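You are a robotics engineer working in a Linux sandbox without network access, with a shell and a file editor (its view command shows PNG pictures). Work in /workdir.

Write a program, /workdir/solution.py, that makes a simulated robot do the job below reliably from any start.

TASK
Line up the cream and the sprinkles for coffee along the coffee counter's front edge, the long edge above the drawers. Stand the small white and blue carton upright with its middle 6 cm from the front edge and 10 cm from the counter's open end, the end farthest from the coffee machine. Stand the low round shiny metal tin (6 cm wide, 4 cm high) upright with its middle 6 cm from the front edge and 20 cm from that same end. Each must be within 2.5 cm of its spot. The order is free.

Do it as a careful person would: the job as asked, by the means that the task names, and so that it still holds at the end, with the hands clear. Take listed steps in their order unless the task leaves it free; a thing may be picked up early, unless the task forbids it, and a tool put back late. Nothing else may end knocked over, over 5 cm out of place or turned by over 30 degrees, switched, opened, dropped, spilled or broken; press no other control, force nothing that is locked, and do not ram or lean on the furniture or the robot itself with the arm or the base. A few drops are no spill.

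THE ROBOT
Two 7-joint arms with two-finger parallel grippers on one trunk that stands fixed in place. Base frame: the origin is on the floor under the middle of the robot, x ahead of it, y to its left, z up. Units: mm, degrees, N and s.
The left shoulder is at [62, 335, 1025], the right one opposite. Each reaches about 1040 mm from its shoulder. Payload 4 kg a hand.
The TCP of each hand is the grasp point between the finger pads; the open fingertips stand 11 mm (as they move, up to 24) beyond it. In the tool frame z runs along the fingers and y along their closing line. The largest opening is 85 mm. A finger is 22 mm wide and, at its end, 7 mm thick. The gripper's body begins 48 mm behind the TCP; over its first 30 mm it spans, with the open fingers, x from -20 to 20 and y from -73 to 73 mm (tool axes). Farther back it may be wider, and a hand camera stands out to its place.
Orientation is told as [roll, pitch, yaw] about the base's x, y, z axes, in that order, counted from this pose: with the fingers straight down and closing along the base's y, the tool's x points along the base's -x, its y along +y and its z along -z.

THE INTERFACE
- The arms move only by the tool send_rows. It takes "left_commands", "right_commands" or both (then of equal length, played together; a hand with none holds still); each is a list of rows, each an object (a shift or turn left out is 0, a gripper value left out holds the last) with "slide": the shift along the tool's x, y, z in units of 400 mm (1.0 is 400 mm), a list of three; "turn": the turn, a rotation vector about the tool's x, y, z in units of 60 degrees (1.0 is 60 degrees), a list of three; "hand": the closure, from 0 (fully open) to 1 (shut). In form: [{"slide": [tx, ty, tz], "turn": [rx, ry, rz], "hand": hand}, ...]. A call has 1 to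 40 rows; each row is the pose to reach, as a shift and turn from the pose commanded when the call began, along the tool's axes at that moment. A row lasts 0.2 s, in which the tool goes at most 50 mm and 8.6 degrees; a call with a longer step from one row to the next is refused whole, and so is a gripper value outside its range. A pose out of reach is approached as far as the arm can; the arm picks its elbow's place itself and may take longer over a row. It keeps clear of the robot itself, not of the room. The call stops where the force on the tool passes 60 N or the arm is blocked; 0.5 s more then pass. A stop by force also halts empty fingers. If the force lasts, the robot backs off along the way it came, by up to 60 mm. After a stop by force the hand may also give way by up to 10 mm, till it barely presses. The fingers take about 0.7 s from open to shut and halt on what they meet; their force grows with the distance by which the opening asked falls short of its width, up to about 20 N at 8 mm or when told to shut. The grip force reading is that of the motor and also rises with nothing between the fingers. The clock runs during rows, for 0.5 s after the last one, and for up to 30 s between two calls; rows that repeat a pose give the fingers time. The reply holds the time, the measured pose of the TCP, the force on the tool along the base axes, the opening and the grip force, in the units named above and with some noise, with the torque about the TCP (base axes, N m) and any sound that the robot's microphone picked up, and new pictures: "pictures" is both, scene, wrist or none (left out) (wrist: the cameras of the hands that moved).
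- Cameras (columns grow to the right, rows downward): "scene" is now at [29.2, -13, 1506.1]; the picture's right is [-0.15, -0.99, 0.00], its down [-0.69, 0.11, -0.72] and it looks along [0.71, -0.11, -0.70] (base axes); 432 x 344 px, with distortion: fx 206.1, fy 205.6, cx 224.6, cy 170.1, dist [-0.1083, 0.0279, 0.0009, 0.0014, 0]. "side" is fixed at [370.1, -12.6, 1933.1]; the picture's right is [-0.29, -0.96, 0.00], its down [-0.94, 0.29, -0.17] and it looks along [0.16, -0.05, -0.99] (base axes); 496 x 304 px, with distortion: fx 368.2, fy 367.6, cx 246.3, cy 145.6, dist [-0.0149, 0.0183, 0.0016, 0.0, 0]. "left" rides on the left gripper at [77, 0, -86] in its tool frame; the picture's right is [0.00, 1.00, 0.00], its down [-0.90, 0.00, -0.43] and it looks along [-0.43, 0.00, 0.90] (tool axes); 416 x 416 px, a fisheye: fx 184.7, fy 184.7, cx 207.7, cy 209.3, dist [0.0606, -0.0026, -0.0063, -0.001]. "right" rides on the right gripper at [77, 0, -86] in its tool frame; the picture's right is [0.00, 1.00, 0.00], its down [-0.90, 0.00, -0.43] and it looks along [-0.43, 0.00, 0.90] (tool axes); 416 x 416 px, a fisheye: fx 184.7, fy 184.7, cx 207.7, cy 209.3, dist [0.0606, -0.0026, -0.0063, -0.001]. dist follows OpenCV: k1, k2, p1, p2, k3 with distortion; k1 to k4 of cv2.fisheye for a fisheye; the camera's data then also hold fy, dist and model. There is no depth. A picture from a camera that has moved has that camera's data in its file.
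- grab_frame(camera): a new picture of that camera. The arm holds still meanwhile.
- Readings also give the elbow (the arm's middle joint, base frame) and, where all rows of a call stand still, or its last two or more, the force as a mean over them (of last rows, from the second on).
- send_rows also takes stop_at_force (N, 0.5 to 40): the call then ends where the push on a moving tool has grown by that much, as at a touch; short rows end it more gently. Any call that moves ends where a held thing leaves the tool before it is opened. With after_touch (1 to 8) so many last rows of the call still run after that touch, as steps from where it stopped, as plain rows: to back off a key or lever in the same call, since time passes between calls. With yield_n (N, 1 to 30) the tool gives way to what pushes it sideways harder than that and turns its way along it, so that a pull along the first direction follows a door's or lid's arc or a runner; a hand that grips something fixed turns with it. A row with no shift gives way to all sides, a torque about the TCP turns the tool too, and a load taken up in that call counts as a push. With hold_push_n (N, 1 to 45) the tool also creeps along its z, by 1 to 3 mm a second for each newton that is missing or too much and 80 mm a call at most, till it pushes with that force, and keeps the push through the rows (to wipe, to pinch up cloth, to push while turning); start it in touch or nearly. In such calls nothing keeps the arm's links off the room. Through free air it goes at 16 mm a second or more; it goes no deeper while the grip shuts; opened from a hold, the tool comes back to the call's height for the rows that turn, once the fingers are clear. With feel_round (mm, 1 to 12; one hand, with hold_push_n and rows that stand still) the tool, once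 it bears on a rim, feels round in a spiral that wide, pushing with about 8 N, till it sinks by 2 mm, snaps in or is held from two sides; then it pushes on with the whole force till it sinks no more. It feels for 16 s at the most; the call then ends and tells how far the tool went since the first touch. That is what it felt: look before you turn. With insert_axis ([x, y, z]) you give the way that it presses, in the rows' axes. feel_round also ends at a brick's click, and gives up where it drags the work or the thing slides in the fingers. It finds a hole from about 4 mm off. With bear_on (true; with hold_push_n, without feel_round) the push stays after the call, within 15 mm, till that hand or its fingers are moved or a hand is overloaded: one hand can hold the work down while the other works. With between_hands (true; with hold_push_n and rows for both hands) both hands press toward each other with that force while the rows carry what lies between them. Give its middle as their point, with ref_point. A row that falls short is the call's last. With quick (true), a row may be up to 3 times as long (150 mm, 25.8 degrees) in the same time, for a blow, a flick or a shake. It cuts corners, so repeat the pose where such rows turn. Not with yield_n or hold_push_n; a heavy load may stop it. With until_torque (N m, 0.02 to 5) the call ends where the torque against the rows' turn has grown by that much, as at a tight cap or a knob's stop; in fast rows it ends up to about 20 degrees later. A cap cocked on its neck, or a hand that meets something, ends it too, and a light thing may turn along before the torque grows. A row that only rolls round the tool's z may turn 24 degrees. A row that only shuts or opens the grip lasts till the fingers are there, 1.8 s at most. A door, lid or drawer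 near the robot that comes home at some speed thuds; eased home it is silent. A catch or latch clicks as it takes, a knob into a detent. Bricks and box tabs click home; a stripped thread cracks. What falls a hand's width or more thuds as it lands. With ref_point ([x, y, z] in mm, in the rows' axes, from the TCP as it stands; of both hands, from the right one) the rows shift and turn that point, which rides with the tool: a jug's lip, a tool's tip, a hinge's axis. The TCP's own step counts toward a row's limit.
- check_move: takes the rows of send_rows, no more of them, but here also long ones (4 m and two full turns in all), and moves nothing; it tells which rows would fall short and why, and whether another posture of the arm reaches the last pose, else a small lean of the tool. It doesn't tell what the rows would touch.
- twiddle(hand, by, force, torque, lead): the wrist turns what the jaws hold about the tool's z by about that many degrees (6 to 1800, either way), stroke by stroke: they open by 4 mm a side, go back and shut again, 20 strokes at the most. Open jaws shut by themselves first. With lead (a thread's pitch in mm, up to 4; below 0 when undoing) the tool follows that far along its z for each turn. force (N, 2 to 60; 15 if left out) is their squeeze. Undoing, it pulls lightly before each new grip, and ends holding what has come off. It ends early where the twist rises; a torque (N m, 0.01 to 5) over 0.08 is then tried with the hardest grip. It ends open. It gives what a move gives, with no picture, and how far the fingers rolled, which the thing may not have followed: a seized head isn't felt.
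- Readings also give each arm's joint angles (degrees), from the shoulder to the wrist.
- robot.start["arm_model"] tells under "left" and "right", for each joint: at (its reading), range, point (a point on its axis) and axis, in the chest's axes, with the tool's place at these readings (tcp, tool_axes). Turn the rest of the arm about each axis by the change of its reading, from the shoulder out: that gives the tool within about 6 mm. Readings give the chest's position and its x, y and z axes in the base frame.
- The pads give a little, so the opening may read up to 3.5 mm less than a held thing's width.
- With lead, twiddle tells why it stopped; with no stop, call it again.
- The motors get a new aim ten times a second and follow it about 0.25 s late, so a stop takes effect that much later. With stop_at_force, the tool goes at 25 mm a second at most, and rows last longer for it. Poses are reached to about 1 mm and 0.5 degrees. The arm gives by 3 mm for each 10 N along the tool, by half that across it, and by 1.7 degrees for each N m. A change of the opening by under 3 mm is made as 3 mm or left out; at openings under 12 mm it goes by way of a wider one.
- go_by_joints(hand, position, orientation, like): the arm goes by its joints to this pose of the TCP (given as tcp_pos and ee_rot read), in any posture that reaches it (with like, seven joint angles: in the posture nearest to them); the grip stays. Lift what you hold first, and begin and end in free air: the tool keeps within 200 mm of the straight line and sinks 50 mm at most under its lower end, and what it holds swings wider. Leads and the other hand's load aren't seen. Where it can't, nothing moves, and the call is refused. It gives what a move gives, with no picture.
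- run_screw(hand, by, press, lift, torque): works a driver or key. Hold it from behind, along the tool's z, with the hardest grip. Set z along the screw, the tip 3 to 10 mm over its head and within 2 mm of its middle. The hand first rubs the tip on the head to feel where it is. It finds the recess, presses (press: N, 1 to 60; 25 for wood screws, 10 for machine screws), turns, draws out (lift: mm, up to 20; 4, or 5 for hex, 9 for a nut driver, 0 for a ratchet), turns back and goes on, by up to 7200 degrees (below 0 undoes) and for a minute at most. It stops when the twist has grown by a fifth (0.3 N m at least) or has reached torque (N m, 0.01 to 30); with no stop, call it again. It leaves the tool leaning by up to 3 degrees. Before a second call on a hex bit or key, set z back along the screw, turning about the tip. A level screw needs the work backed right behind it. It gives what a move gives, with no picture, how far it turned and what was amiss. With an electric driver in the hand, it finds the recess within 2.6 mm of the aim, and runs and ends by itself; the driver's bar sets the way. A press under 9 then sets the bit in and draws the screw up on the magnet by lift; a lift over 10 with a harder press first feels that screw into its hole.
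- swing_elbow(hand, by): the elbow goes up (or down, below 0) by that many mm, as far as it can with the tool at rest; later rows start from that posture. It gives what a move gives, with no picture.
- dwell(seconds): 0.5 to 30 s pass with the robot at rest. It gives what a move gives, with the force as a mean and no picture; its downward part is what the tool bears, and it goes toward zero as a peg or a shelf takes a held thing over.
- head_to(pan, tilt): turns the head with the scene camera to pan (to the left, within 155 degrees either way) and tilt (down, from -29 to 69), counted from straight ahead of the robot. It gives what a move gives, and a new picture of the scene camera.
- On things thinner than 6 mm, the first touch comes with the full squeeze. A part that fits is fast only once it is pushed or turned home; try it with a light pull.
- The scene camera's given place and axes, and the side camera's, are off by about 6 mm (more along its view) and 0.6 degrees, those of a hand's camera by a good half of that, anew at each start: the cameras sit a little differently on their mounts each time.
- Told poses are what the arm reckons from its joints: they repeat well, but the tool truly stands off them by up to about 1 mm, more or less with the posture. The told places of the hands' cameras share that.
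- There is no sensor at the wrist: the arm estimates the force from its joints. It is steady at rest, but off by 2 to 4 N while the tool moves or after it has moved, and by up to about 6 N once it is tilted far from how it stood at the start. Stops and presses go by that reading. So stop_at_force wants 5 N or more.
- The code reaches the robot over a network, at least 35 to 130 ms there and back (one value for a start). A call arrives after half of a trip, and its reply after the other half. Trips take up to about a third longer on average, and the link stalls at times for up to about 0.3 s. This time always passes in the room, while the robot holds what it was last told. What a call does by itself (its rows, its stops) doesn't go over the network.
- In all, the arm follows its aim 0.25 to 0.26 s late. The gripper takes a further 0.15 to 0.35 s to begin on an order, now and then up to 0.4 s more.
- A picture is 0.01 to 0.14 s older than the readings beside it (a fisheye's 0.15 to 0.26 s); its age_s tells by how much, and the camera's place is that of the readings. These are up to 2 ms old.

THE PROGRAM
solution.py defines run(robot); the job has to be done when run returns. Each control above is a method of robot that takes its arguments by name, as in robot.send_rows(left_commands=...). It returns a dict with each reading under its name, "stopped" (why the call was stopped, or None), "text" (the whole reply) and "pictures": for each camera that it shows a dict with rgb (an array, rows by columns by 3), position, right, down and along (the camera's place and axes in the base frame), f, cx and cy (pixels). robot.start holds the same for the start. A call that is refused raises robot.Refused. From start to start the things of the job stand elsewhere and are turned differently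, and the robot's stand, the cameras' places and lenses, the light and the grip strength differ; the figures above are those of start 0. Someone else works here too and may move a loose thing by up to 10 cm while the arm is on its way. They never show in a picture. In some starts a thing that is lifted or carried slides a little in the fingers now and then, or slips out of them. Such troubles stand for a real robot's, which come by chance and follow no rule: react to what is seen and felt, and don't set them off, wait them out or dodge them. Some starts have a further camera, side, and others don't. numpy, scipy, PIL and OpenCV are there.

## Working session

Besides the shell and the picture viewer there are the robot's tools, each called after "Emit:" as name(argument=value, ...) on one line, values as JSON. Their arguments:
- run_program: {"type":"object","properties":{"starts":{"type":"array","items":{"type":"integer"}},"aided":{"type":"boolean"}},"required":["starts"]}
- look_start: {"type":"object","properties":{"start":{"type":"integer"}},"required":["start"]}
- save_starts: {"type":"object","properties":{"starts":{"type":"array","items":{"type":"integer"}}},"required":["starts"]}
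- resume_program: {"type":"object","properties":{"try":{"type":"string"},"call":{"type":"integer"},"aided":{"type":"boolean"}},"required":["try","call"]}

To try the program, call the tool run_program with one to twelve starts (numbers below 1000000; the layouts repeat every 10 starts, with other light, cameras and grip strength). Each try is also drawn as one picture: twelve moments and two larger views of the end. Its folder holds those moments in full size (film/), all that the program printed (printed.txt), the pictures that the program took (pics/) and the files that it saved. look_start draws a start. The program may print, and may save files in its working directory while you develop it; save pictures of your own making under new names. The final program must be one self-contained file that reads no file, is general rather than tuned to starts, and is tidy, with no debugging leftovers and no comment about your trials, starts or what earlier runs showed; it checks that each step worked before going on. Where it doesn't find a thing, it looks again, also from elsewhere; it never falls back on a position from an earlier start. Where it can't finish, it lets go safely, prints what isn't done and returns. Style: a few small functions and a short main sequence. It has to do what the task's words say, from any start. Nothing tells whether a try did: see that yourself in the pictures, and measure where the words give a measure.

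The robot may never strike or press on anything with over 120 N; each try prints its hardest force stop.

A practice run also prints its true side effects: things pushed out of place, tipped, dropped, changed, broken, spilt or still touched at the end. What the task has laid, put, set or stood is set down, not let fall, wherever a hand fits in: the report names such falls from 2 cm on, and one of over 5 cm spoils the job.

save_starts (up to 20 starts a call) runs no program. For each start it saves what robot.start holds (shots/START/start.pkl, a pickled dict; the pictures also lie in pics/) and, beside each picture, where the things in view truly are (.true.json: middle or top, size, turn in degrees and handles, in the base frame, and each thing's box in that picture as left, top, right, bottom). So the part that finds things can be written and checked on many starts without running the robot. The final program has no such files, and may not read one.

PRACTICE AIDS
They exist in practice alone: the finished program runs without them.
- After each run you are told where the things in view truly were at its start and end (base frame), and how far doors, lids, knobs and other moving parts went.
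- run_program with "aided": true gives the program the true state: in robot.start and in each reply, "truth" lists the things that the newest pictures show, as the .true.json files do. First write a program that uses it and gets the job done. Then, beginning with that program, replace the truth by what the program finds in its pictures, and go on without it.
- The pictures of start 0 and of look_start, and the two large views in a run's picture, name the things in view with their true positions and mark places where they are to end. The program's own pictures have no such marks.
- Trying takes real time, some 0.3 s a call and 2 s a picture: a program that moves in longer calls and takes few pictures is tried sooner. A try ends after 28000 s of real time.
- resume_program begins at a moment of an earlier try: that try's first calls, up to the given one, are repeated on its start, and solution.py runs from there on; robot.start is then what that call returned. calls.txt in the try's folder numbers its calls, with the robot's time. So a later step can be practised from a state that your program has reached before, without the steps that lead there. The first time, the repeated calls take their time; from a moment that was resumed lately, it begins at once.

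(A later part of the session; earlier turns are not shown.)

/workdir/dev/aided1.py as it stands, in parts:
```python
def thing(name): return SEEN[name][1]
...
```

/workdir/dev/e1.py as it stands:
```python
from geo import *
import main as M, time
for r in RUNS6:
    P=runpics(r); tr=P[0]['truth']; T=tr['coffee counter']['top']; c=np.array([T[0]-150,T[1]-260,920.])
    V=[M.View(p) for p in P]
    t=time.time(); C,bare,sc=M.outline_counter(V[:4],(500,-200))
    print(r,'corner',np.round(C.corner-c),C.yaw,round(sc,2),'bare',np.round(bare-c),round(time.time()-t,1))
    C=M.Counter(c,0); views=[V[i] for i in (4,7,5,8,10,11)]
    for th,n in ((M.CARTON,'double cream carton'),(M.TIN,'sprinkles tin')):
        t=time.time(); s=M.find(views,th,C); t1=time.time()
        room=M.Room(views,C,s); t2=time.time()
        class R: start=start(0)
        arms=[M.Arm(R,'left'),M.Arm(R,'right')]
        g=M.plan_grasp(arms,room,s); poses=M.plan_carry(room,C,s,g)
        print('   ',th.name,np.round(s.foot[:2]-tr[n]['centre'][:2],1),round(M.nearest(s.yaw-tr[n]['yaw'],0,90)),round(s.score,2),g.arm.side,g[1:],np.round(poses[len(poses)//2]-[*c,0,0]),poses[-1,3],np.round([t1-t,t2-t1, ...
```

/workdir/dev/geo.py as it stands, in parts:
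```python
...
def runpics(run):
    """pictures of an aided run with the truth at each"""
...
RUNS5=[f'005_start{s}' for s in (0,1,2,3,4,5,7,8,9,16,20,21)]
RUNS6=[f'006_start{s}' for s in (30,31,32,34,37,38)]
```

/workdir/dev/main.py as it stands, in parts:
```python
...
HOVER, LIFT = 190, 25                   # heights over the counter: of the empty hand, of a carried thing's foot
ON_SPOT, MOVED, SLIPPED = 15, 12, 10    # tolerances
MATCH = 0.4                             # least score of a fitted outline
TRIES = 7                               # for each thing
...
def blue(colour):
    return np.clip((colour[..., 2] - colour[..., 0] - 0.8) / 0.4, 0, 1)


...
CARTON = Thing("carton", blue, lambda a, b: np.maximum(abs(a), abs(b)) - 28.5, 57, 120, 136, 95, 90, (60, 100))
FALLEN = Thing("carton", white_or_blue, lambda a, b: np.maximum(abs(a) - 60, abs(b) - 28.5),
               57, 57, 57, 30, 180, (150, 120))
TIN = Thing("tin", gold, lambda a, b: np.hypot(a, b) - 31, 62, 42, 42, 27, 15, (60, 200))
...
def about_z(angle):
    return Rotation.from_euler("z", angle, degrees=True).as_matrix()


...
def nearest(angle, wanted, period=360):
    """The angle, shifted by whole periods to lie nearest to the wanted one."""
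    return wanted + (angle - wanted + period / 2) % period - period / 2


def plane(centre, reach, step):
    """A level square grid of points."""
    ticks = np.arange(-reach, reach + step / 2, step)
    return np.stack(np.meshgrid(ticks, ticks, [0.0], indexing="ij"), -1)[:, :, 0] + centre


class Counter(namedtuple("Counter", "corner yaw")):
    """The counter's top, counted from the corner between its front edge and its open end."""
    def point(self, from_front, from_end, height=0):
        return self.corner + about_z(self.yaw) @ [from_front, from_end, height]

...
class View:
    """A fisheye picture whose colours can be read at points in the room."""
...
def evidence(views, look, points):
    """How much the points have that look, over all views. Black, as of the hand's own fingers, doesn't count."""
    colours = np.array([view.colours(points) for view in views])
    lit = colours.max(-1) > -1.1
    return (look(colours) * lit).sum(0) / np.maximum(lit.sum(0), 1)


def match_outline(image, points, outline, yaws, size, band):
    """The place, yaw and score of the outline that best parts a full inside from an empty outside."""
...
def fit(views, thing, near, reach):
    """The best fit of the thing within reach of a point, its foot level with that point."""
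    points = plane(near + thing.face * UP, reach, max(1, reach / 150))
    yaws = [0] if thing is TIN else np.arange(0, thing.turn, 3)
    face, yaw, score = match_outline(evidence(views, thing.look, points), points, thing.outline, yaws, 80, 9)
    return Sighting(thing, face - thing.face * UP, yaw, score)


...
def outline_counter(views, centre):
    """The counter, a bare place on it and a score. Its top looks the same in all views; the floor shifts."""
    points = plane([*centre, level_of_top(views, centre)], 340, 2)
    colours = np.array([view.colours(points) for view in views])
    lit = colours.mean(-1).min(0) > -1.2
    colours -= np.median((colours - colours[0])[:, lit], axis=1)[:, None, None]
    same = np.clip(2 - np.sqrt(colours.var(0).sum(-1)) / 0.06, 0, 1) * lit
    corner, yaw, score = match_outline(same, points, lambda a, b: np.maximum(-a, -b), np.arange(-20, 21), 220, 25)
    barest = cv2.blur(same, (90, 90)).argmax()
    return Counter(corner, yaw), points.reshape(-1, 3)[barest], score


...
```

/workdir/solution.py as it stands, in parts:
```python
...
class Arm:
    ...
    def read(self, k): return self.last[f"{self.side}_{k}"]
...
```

View /workdir/dev/m_a.png

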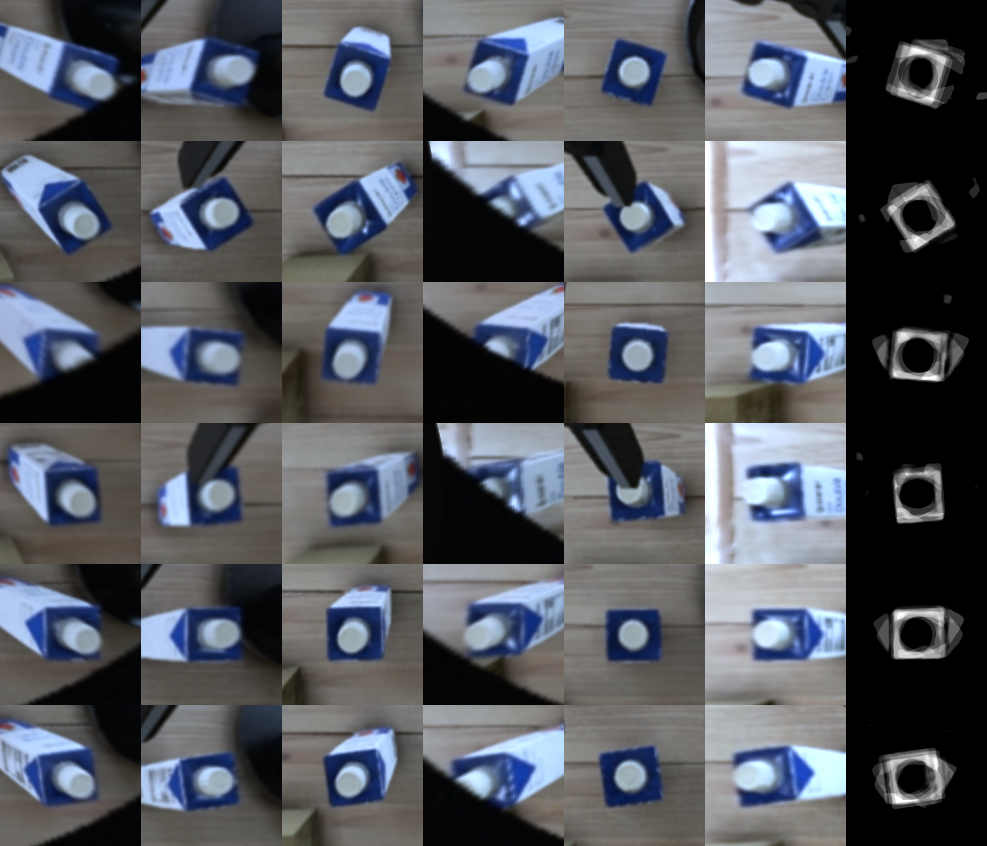

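```bash
cd /workdir/dev && cat > e3.py <<'EOF'
from geo import *
import main as M, time
D=[]
for r in RUNS6:
    P=runpics(r); tr=P[0]['truth']; T=tr['coffee counter']['top']; c=np.array([T[0]-150,T[1]-260,920.])
    V=[M.View(p) for p in P]
    D.append((tr,M.Counter(c,0),[V[i] for i in (4,7,5,8,10,11)]))
n='double cream carton'
print(D[0][0][n])
for lo in (0.4,0.5,0.6,0.8):
  for face in (114,117,120,123):
    look=lambda c: np.clip((c[...,2]-c[...,0]-lo)/0.4,0,1)
    th=M.CARTON._replace(look=look,face=face)
    out=[]
    for tr,C,views in D:
        s=M.fit(views,th,np.array([*tr[n]['centre'][:2],920.]),100)
        # best false score
        pts=M.plane(C.point(280,350,face),360,2.4); e=M.evidence(views,look,pts); e[np.linalg.norm(pts[...,:2]-tr[n]['centre'][:2],axis=-1)<70]=0
        f=M.match_outline(e,pts,th.outline,range(0,90,15),80,9)[2]
        out.append((*(s.foot[:2]-tr[n]['centre'][:2]),M.nearest(s.yaw-tr[n]['yaw'],0,90),s.score,f))
    out=np.array(out); print(lo,face,'mean',np.round(out.mean(0),2),'sd',np.round(out.std(0),2),'min',out[:,3].min().round(2),'maxfalse',out[:,4].max().round(2))
EOF
python3 e3.py
```

```text
{'name': 'double cream carton', 'centre': [626.0, -12.0, 986.0], 'size': [57.0, 57.0, 133.0], 'yaw': -17.0, 'tilt': 0, 'foot_top_z': [920.0, 1053.0]}
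0.4 114 mean [ 3.    1.17 -1.    0.52  0.06] sd [1.63 1.86 2.24 0.06 0.02] min 0.43 maxfalse 0.07
0.4 117 mean [2.17 1.5  0.   0.55 0.06] sd [1.67 2.06 1.41 0.04 0.01] min 0.48 maxfalse 0.07
0.4 120 mean [1.83 1.5  0.   0.55 0.06] sd [1.95 2.14 1.41 0.02 0.01] min 0.51 maxfalse 0.07
0.4 123 mean [1.33 2.   0.5  0.52 0.05] sd [1.97 2.45 1.12 0.04 0.01] min 0.48 maxfalse 0.07
0.5 114 mean [ 3.17  1.33 -0.5   0.48  0.04] sd [1.67 1.89 2.5  0.06 0.02] min 0.4 maxfalse 0.07
0.5 117 mean [ 2.33  1.33 -0.5   0.5   0.04] sd [1.8  2.05 1.5  0.03 0.02] min 0.45 maxfalse 0.07
0.5 120 mean [ 1.83  1.5  -0.5   0.51  0.04] sd [1.95 2.22 1.5  0.02 0.02] min 0.48 maxfalse 0.07
0.5 123 mean [ 1.5   2.   -1.    0.49  0.04] sd [1.89 1.91 1.   0.03 0.02] min 0.43 maxfalse 0.07
0.6 114 mean [ 3.17  1.33 -0.5   0.44  0.03] sd [1.67 2.05 2.5  0.05 0.02] min 0.36 maxfalse 0.07
0.6 117 mean [ 2.33  1.5  -1.    0.46  0.03] sd [1.8  2.06 2.   0.03 0.02] min 0.41 maxfalse 0.06
0.6 120 mean [ 1.83  1.67 -0.5   0.46  0.03] sd [1.95 1.89 1.5  0.02 0.02] min 0.44 maxfalse 0.06
0.6 123 mean [ 1.5   2.   -1.    0.45  0.03] sd [1.89 1.83 1.   0.03 0.02] min 0.39 maxfalse 0.06
0.8 114 mean [ 2.5   1.   -0.5   0.35  0.03] sd [1.26 2.38 2.06 0.05 0.02] min 0.28 maxfalse 0.06
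0.8 117 mean [2.17 2.5  0.   0.36 0.03] sd [1.67 2.69 2.65 0.04 0.02] min 0.31 maxfalse 0.06
0.8 120 mean [ 2.    2.33 -0.5   0.37  0.03] sd [1.63 1.7  2.06 0.04 0.02] min 0.31 maxfalse 0.06
0.8 123 mean [ 1.67  2.17 -0.5   0.37  0.03] sd [1.6  1.46 1.5  0.04 0.02] min 0.3 maxfalse 0.06
```

```bash
cd /workdir/dev && sed -i 's/colour\[..., 0\] - 0.8) \/ 0.4/colour[..., 0] - 0.5) \/ 0.4/; s/^MATCH = 0.4 /MATCH = 0.3 /' main.py && python3 e1.py && cat aided1.py | head -90
```

```text
006_start30 corner [ 6. 10.  3.] -1 0.86 bare [100. 200.   3.] 3.4
    carton [3.6 2. ] 2 0.48 left (np.float64(-15.000000000000057), 20) [138. 215.  95. -55.  20.] -90.0 [0.3 1.6 0.1]
    tin [2.4 3.2] 0 0.58 left (np.float64(30.0), 40) [312. 259.  27.  14.  40.] 0.0 [0.1 2.2 0.8]
006_start31 corner [ 6. -2.  3.] 0 0.88 bare [100. 118.   3.] 2.9
    carton [4.6 4.4] -2 0.54 right (np.float64(30.0), 20) [151. 178.  95.  15.  20.] 0.0 [0.2 1.5 0. ]
    tin [7.2 3.2] 0 0.65 left (np.float64(30.0), 45) [165. 289.  27. -33.  45.] -90.0 [0.1 1.3 0.4]
006_start32 corner [ 8. -2.  0.] 0 0.76 bare [100. 156.   0.] 3.1
    carton [3.4 2.6] -1 0.51 left (np.float64(-5.999999999999972), 20) [163. 203.  95. -51.  20.] -90.0 [0.2 1.4 0.1]
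    tin [2.4 0.8] 0 0.57 left (np.float64(45.0), 35) [312. 437.  27.  -2.  35.] -45.0 [0.1 1.5 0.9]
006_start34 corner [ 6.  0. -3.] 0 0.87 bare [ 98. 122.  -3.] 3.8
    carton [-0.2  2. ] 1 0.53 right (np.float64(6.0), 20) [133. 163.  95.   3.  20.] 0.0 [0.3 1.3 0. ]
    tin [2.4 5.6] 0 0.59 left (np.float64(30.00000000000003), 45) [132. 260.  27. -33.  45.] -90.0 [0.1 1.3 0.4]
006_start37 corner [ 0.  0. -3.] 0 0.88 bare [ 92. 122.  -3.] 3.1
    carton [-1.8  2.4] -1 0.53 right (np.float64(0.0), 20) [150. 214.  95.   0.  20.] 0.0 [0.3 1.4 0.1]
    tin [-2.4 -1.6] 0 0.62 right (np.float64(30.0), 50) [310. 256.  27.  62.  50.] 90.0 [0.1 1.2 0.4]
006_start38 corner [ 6.  6. -6.] -1 0.89 bare [100. 118.  -6.] 2.6
    carton [ 3.4 -3.6] -2 0.53 right (np.float64(6.0), 20) [153. 202.  95.   3.  20.] 0.0 [0.2 1.5 0.1]
    tin [ 4.8 -1.6] 0 0.67 right (np.float64(45.0), 40) [313. 256.  27.  69.  40.] 90.0 [0.1 1.4 0.4]
def thing(name): return SEEN[name][1]
SH = {"left": np.array([62, 335, 1025.]), "right": np.array([62, -335, 1025.])}
def choose(arm, g, azs, high, lo):
    for tilt in range(lo, 66, 5):
        d = [max(np.linalg.norm(g + [0, 0, h] - attitude(a, tilt)[:, 2] * 310 - SH[arm.side]) for h in (0, high)) for a in azs]
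        if min(d) < 715: break
    return azs[int(np.argmin(d))], tilt

def do(arm, name, goal, dz, lo, goal_az, via, survey):
    for attempt in range(3):
        for k in range(4):
            c = thing(name); g = np.array(c["centre"]) + [0, 0, dz]
            azs = [(c["yaw"] + 90 * i + 180) % 360 - 180 for i in range(4)] if "carton" in name else [0]
            az, tilt = choose(arm, g, azs, 110, lo); A = attitude(az, tilt)
            log("plan", az, tilt)
            arm.move(g + [0, 0, 90] - A[:, 2] * 30, A); arm.look()
            if np.linalg.norm(np.array(thing(name)["centre"]) - c["centre"]) < 3: break
            print("MOVED", name, c["centre"], thing(name)["centre"], thing(name)["yaw"] - c["yaw"], "k", k)
        arm.move(g + [0, 0, 45] - A[:, 2] * 15, A, step=25); arm.look()
        if np.linalg.norm(np.array(thing(name)["centre"]) - c["centre"]) > 3:
            print("MOVED LATE", name, c["centre"], thing(name)["centre"]); arm.move(g + [0, 0, 90] - A[:, 2] * 30, A); continue
        arm.move(g, A, step=15); arm.look()
        if np.linalg.norm(np.array(thing(name)["centre"]) - c["centre"]) > 3:
            print("MOVED LAST", name, c["centre"], thing(name)["centre"]); arm.move(g + [0, 0, 90] - A[:, 2] * 30, A); continue
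        arm.grip(1)
        B = attitude(goal_az, tilt)
        way = [(g + [0, 0, 35], A, 12)] + [([v[0], v[1], g[2] + 35], attitude((az + goal_az) / 2, tilt), 25) for v in via if attempt == 0] + [([goal[0], goal[1], g[2] + 35], B, 25)]
        ok = True
        for p, X, step in way:
            r = arm.move(np.array(p), X, step=step); arm.look()
            off = np.array(thing(name)["centre"]) + [0, 0, dz] - arm.pos
            if np.abs(off).max() > 3 or thing(name)["tilt"] > 2: print("SLIDE", name, np.round(off), thing(name)["tilt"], arm.read("width"))
            if r["stopped"] or arm.read("width") < 40:
                print("LOST", r["stopped"], arm.read("width")); ok = False; break
        if ok:
            arm.move(np.array([goal[0], goal[1], g[2] - 6]), B, step=5, stop_at_force=6)
        X = arm.axes
        arm.grip(0); arm.look()
        arm.move(arm.pos + [0, 0, 90] - X[:, 2] * 30, X); arm.look()
        c = thing(name)
        print(name, "err", np.round(np.array(c["centre"][:2]) - goal[:2]), "tilt", c["tilt"])
        if c["tilt"] > 10 or np.linalg.norm(np.array(c["centre"][:2]) - goal[:2]) < 15: break

def run(robot):
    watch(robot.start)
    L, R = Arm(robot, "left"), Arm(robot, "right")
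    top = [t for t in robot.start["truth"] if t["name"] == "coffee counter"][0]["top"]
    corner = np.array(top) + [-150, -260, 0]
    L.move(np.array([400, 350, 1200]), DOWN)
    R.move([400, -300, 1180], DOWN); R.look()
    R.move([400, -150, 1180], DOWN); R.look()
    R.move([540, -200, 1180], DOWN); R.look()
    R.by_joints(np.array([550, -170, 1170]), attitude(0, 25), [20, 20, 0, 70, 0, 70, -20]); R.look()
    R.move([560, -20, 1170], attitude(20, 25)); R.look()
    do(R, "double cream carton", corner + [60, 100, 0], 30, 25, 0, [], None)
    R.move([480, -480, 1170], attitude(0, 10))
    L.by_joints(np.array([500, 200, 1170]), attitude(0, 20), [20, 20, 0, 70, 0, 70, -20]); L.look()
    L.move([600, 50, 1170], attitude(0, 25)); L.look()
    do(L, "sprinkles tin", corner + [60, 200, 0], 7, 35, -60, [corner + [320, 330, 0]], None)
    L.move([corner[0] + 70, corner[1] + 170, 1170], attitude(-30, 20)); L.look()
```

```bash
cd /workdir/dev && cat > e4.py <<'EOF'
from geo import *
import main as M, time
for r in RUNS5:
    P=runpics(r)
    for th,n in ((M.CARTON,'double cream carton'),(M.TIN,'sprinkles tin')):
        line=[]
        for p in P:
            t=p['truth'][n]
            if n not in p['inview']: continue
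            foot=np.array([*t['centre'][:2],t['foot_top_z'][0]])
            d=foot+[0,0,th.face]-p['position']
            if np.linalg.norm(d)>270 or d@p['along']/np.linalg.norm(d)<0.8: continue
            s=M.fit([M.View(p)],th,foot+[10,-10,0],100)
            e=np.linalg.norm(s.foot-foot)
            line.append(f"{p['name'][:3]}:{np.linalg.norm(d):.0f}/{e:.0f}/{s.score:.2f}"+(f"/{M.nearest(s.yaw-t['yaw'],0,90):.0f}" if th is M.CARTON else '')+('T' if t['tilt']>5 else ''))
        print(r[4:],th.name[:3],' '.join(line))
EOF
python3 e4.py
```

```text
start0 car 013:243/2/0.65/2 015:205/1/0.69/2 018:147/2/0.71/2 020:92/2/0.64/-1 023:92/2/0.46/-1 026:99/3/0.41/0 029:102/4/0.59/0 032:215/3/0.68/0 063:173/7/0.58/-3 065:247/4/0.66/-3
start0 tin 040:216/5/0.85 046:216/3/0.86 048:157/2/0.80 050:102/1/0.59 054:103/0/0.57 057:103/2/0.49 060:103/1/0.59 063:217/2/0.78
start1 car 013:265/3/0.76/1 015:204/6/0.85/1 017:147/5/0.88/1 020:92/6/0.67/1 023:92/5/0.43/1 026:92/6/0.44/0 029:92/6/0.47/-1 032:205/4/0.80/-1 063:182/2/0.59/-1 065:246/2/0.65/2
start1 tin 040:217/4/0.93 043:170/40/0.90 046:214/4/0.93 048:157/1/0.87 050:101/1/0.83 054:101/0/0.74 057:101/1/0.74 060:101/1/0.78 063:213/3/0.86
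start2 car 013:253/3/0.77/-1 015:205/2/0.80/-1 018:148/3/0.77/-1 020:92/5/0.58/-1 024:127/3/0.65/-1 026:127/3/0.58/-3 030:127/3/0.78/-3 032:241/3/0.75/0 063:172/4/0.62/0 065:248/3/0.77/0
start2 tin 040:216/1/0.93 042:171/12/0.91 046:214/3/0.94 048:159/3/0.96 050:102/2/0.95 054:103/2/0.86 057:102/2/0.63 060:102/2/0.74 063:216/4/0.90
start3 car 011:256/2/0.83/0 013:254/1/0.76/0 015:205/2/0.87/0 018:147/2/0.92/0 020:92/4/0.75/0 023:93/4/0.48/0 026:93/4/0.46/0 029:93/5/0.52/0 032:205/1/0.85/0 060:173/5/0.57/0 062:245/3/0.65/3
start3 tin 040:216/2/0.91 043:158/1/0.90 045:102/1/0.86 049:102/1/0.80 051:102/2/0.72 054:102/2/0.63 057:102/2/0.72 060:217/2/0.88
start4 car 013:262/6/0.61/4 015:205/5/0.71/-2 017:147/2/0.78/-2 020:92/2/0.47/1 023:92/1/0.41/1 026:92/1/0.41/1 029:92/1/0.43/1 032:204/3/0.70/1 062:204/4/0.72/1 081:177/4/0.72/-2 084:246/4/0.71/-2
start4 tin 041:215/7/0.96 043:172/27/0.90 046:215/7/0.90 049:158/8/0.92 051:103/6/0.80 055:103/6/0.82 058:155/8/0.41 060:155/6/0.45 062:261/7/0.92 065:216/8/0.92 067:158/6/0.94 069:102/6/0.78 073:102/6/0.70 075:106/6/0.70 079:109/6/0.80 081:222/7/0.97
start5 car 011:262/4/0.71/0 013:258/1/0.69/0 015:204/1/0.75/0 017:147/2/0.83/0 020:93/3/0.49/0 023:92/4/0.43/0 026:93/3/0.43/0 029:92/4/0.46/0 032:204/0/0.72/0 063:172/1/0.58/0 065:247/1/0.64/-3
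start5 tin 040:216/2/0.79 043:178/35/0.64 046:215/5/0.87 048:157/4/0.76 051:101/4/0.74 054:101/4/0.66 057:102/1/0.57 060:102/2/0.63 063:216/2/0.75
start7 car 013:262/3/0.71/-1 015:205/4/0.75/2 018:147/4/0.78/2 020:93/6/0.51/-1 023:93/5/0.44/-1 026:92/4/0.42/0 029:92/6/0.45/0 032:203/4/0.72/0 059:172/4/0.63/0 062:245/2/0.78/0
start7 tin 040:218/1/0.96 043:159/2/0.97 045:100/2/0.86 048:101/2/0.76 051:101/4/0.72 053:101/3/0.63 057:101/3/0.70 059:215/4/0.89
start8 car 011:268/4/0.73/1 013:244/3/0.82/1 015:205/3/0.86/1 018:147/1/0.94/1 020:92/1/0.63/1 024:94/1/0.48/1 026:98/1/0.48/0 030:98/1/0.81/0 032:210/2/0.84/0 059:172/5/0.68/0 061:246/5/0.84/0
start8 tin 040:216/8/0.95 043:157/7/0.97 045:101/6/0.95 048:102/6/0.94 051:103/6/0.83 053:105/5/0.65 057:103/5/0.76 059:217/6/0.95
start9 car 013:252/6/0.82/-1 015:205/4/0.89/-1 017:147/2/0.95/-1 020:91/2/0.79/-1 023:92/2/0.49/0 026:92/1/0.45/1 029:92/1/0.48/1 032:204/4/0.82/1 063:172/1/0.62/1 065:247/2/0.75/1
start9 tin 040:214/1/0.94 043:163/38/0.96 046:215/2/0.82 049:158/2/0.87 051:103/1/0.79 054:102/2/0.77 057:102/2/0.68 060:102/2/0.76 063:216/1/0.95
start16 car 015:205/1/0.62/-1 018:147/1/0.64/-1 020:92/4/0.48/-1 024:93/3/0.41/-1 026:128/20/0.06/-5T 028:128/65/0.14/43T 031:244/71/0.16/40T 059:183/81/0.17/37T 061:242/72/0.18/40T
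start16 tin 040:216/7/0.94 042:157/6/0.94 044:102/6/0.91 048:116/6/0.92 050:116/6/0.78 053:119/7/0.44 056:119/6/0.69 059:232/6/0.90
start20 car 013:243/4/0.82/-1 015:205/2/0.87/-1 018:147/2/0.94/-1 020:91/4/0.74/-1 023:93/2/0.51/-1 026:92/2/0.46/1 029:93/2/0.56/0 032:206/1/0.88/0 059:172/3/0.64/0 061:246/4/0.80/0
start20 tin 040:216/5/0.93 042:159/4/0.97 045:102/3/0.97 048:101/2/0.93 051:101/3/0.87 053:102/3/0.71 057:101/3/0.80 059:216/4/0.92
start21 car 013:264/4/0.88/1 015:205/4/0.92/1 018:148/3/0.96/1 020:92/2/0.50/1 023:93/1/0.39/4 026:92/2/0.45/0 029:92/3/0.48/3 032:204/4/0.91/0 059:171/3/0.72/0 061:248/4/0.77/0
start21 tin 040:215/5/0.92 043:158/3/0.90 045:102/2/0.88 048:102/2/0.80 051:102/3/0.71 053:102/3/0.61 057:102/2/0.72 059:216/4/0.93
```

```bash
cd /workdir/dev && python3 - <<'EOF'
s=open('main.py').read()
s=s.replace('''    barest = cv2.blur(same, (90, 90)).argmax()
    return Counter(corner, yaw), points.reshape(-1, 3)[barest], score''','''    barest = cv2.blur(same, (90, 90)).argmax()
    blurred_rim = about_z(yaw) @ [4, 2, 0]
    return Counter(corner - blurred_rim, yaw), points.reshape(-1, 3)[barest], score''')
s=s.replace("ON_SPOT, MOVED, SLIPPED = 15, 12, 10","ON_SPOT, MOVED, SLIPPED = 13, 12, 10")
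open('main.py','w').write(s)
EOF
cat > harness.py <<'EOF'


# ======================= development harness =======================
import json, time as _t
_LOG = open("log.txt", "w")
def log(*a): print(*a, file=_LOG, flush=True)
_SEEN = {}
def _watch(r):
    for t in r.get("truth") or []:
        if "centre" in t and t["name"] not in ("lid", "coffee cup"):
            v = (t["centre"], t.get("yaw"), t.get("tilt"))
            if t["name"] in _SEEN and _SEEN[t["name"]] != v and not _HELD[0]: log("   TRUTH", t["name"], v)
            _SEEN[t["name"]] = v
    if r.get("pictures"):
        with open("truths.jsonl", "a") as f:
            f.write(json.dumps({"pics": {c: list(map(float, p["position"])) for c, p in r["pictures"].items()}, "truth": r.get("truth")}) + "\n")
_HELD = [False]
class _Proxy:
    def __init__(self, robot):
        self._r, self.start, self.Refused, self.n = robot, robot.start, robot.Refused, 0
        _watch(robot.start)
    def __getattr__(self, name):
        def call(**kw):
            self.n += 1
            r = getattr(self._r, name)(**kw)
            _watch(r)
            if name in ("send_rows", "go_by_joints"):
                side = kw.get("hand") or ("left" if "left_commands" in kw else "right")
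                log(self.n, name[:4], side[0], r[f"{side}_tcp_pos"], "j", np.round(r[f"{side}_joint angles"]).astype(int).tolist(), "w", r[f"{side}_width"], "F", r[f"{side}_force"], "t", r["clock"], r["stopped"] or "")
            return r
        return call
def _short(x):
    if isinstance(x, Sighting): return f"{x.thing.name}{'(fallen)' if x.thing is FALLEN else ''} {np.round(x.foot, 1)} yaw {x.yaw} score {x.score:.2f}"
    if isinstance(x, Grasp): return f"{x.arm.side} az {x.azimuth:.0f} tilt {x.tilt}"
    if isinstance(x, np.ndarray): return str(np.round(x if x.ndim == 1 else x[[0, len(x) // 2, -1]]).tolist())
    return str(x)
def _wrap(name, echo=False):
    f = globals()[name]
    def g(*a, **k):
        r = f(*a, **k)
        extra = ""
        if name == "hold_in_hand":
            t = _SEEN.get("sprinkles tin" if a[1] is TIN else "double cream carton")
            extra = f"true {np.round((np.array(t[0]) - a[0].place) @ about_z(a[0].azimuth))} tilt {t[2]}" if t else ""
        log(">>", name, _short(r), extra)
        if echo: print(name, _short(r))
        return r
    globals()[name] = g
for _n in ("outline_counter", "find_counter", "find", "plan_grasp", "plan_carry", "pick", "hold_in_hand", "touch_down", "point_to_cap"): _wrap(_n, _n in ("pick",))
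_run = run
def run(robot):
    _run(_Proxy(robot))
EOF
cat main.py harness.py > ../solution.py
```

```text
(no output)
```

Emit:
run_program(starts=[40,41], aided=true)

```text
start 40: the program ran to its end; ended at 264 s after 212 calls; force stops 0; side effects: none; picture: runs/007_start40/film.png
truly, at the start (base frame, mm): double cream carton middle [626.0, -12.0, 986.0], turned -17.0 degrees; coffee counter top [550.0, -100.0, 920.0], turned 0.0 degrees; sprinkles tin middle [800.0, 150.0, 941.0], turned 0.0 degrees; lid middle [626.0, -12.0, 1051.0], turned -17.0 degrees; coffee cup middle [609.0, 181.0, 970.0], turned 60.0 degrees; round tray middle [565.0, 190.0, 930.0], turned 0.0 degrees; coffee cup middle [597.0, 256.0, 970.0], turned 20.0 degrees
truly, at the end (base frame, mm): double cream carton middle [458.0, -271.0, 986.0], turned -90.0 degrees; coffee counter top [550.0, -100.0, 920.0], turned 0.0 degrees; sprinkles tin middle [458.0, -168.0, 941.0], turned -106.0 degrees; lid middle [458.0, -271.0, 1051.0], turned -90.0 degrees; coffee machine long key middle [676.0, 433.0, 1182.0], slid to -0.0 (shut 0.0, open 3.0); coffee cup middle [597.0, 256.0, 970.0], turned 20.0 degrees; coffee machine espresso key middle [676.0, 510.0, 1182.0], slid to -0.0 (shut 0.0, open 3.0); coffee cup middle [609.0, 181.0, 970.0], turned 60.0 degrees; coffee machine power key middle [676.0, 560.0, 1220.0], slid to -0.0 (shut 0.0, open 3.0); round tray middle [565.0, 190.0, 930.0], turned 0.0 degrees; coffee machine middle [823.0, 475.0, 1085.0], turned -90.0 degrees; cocktail shaker cap middle [865.0, 240.0, 1122.0], turned 0.0 degrees
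truly, parts that move: coffee machine long key slides from 0 (shut) to 3 (open) mm: -0 at the start, -0 to -0 on the way, -0 at the end; coffee machine espresso key slides from 0 (shut) to 3 (open) mm: -0 at the start, -0 to -0 on the way, -0 at the end; coffee machine power key slides from 0 (shut) to 3 (open) mm: -0 at the start, -0 to -0 on the way, -0 at the end; cup unit top drawer slides from 0 (shut) to 450 (open) mm: 0 at the start, 0 to 0 on the way, 0 at the end
pick True
pick True
Done: the carton and the tin stand on their spots.

start 41: the program ran to its end; ended at 371 s after 279 calls; force stops 0; side effects: none; picture: runs/007_start41/film.png
truly, at the start (base frame, mm): double cream carton middle [687.0, -58.0, 986.0], turned 32.0 degrees; coffee counter top [600.0, -50.0, 920.0], turned 0.0 degrees; sprinkles tin middle [850.0, 200.0, 941.0], turned 0.0 degrees; coffee cup middle [659.0, 231.0, 970.0], turned 60.0 degrees; round tray middle [615.0, 240.0, 930.0], turned 0.0 degrees; coffee cup middle [647.0, 306.0, 970.0], turned 20.0 degrees; lid middle [687.0, -58.0, 1051.0], turned 32.0 degrees; coffee machine long key middle [726.0, 483.0, 1182.0], slid to -0.0 (shut 0.0, open 3.0)
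truly, at the end (base frame, mm): double cream carton middle [504.0, -211.0, 986.0], turned 1.0 degrees; coffee counter top [600.0, -50.0, 920.0], turned 0.0 degrees; sprinkles tin middle [505.0, -113.0, 941.0], turned -73.0 degrees; lid middle [504.0, -211.0, 1051.0], turned 1.0 degrees; coffee cup middle [647.0, 306.0, 970.0], turned 20.0 degrees; coffee machine long key middle [726.0, 483.0, 1182.0], slid to -0.0 (shut 0.0, open 3.0); coffee cup middle [659.0, 231.0, 970.0], turned 60.0 degrees; round tray middle [615.0, 240.0, 930.0], turned 0.0 degrees
truly, parts that move: coffee machine long key slides from 0 (shut) to 3 (open) mm: -0 at the start, -0 to -0 on the way, -0 at the end; coffee machine espresso key slides from 0 (shut) to 3 (open) mm: -0 at the start, -0 to -0 on the way, -0 at the end; cup unit top drawer slides from 0 (shut) to 450 (open) mm: 0 at the start, 0 to 0 on the way, 0 at the end; cup unit middle drawer slides from 0 (shut) to 450 (open) mm: 0 at the start, 0 to 0 on the way, 0 at the end
pick True
pick False
pick True
The tin slipped or was held up on the way.
pick True
Done: the carton and the tin stand on their spots.
```

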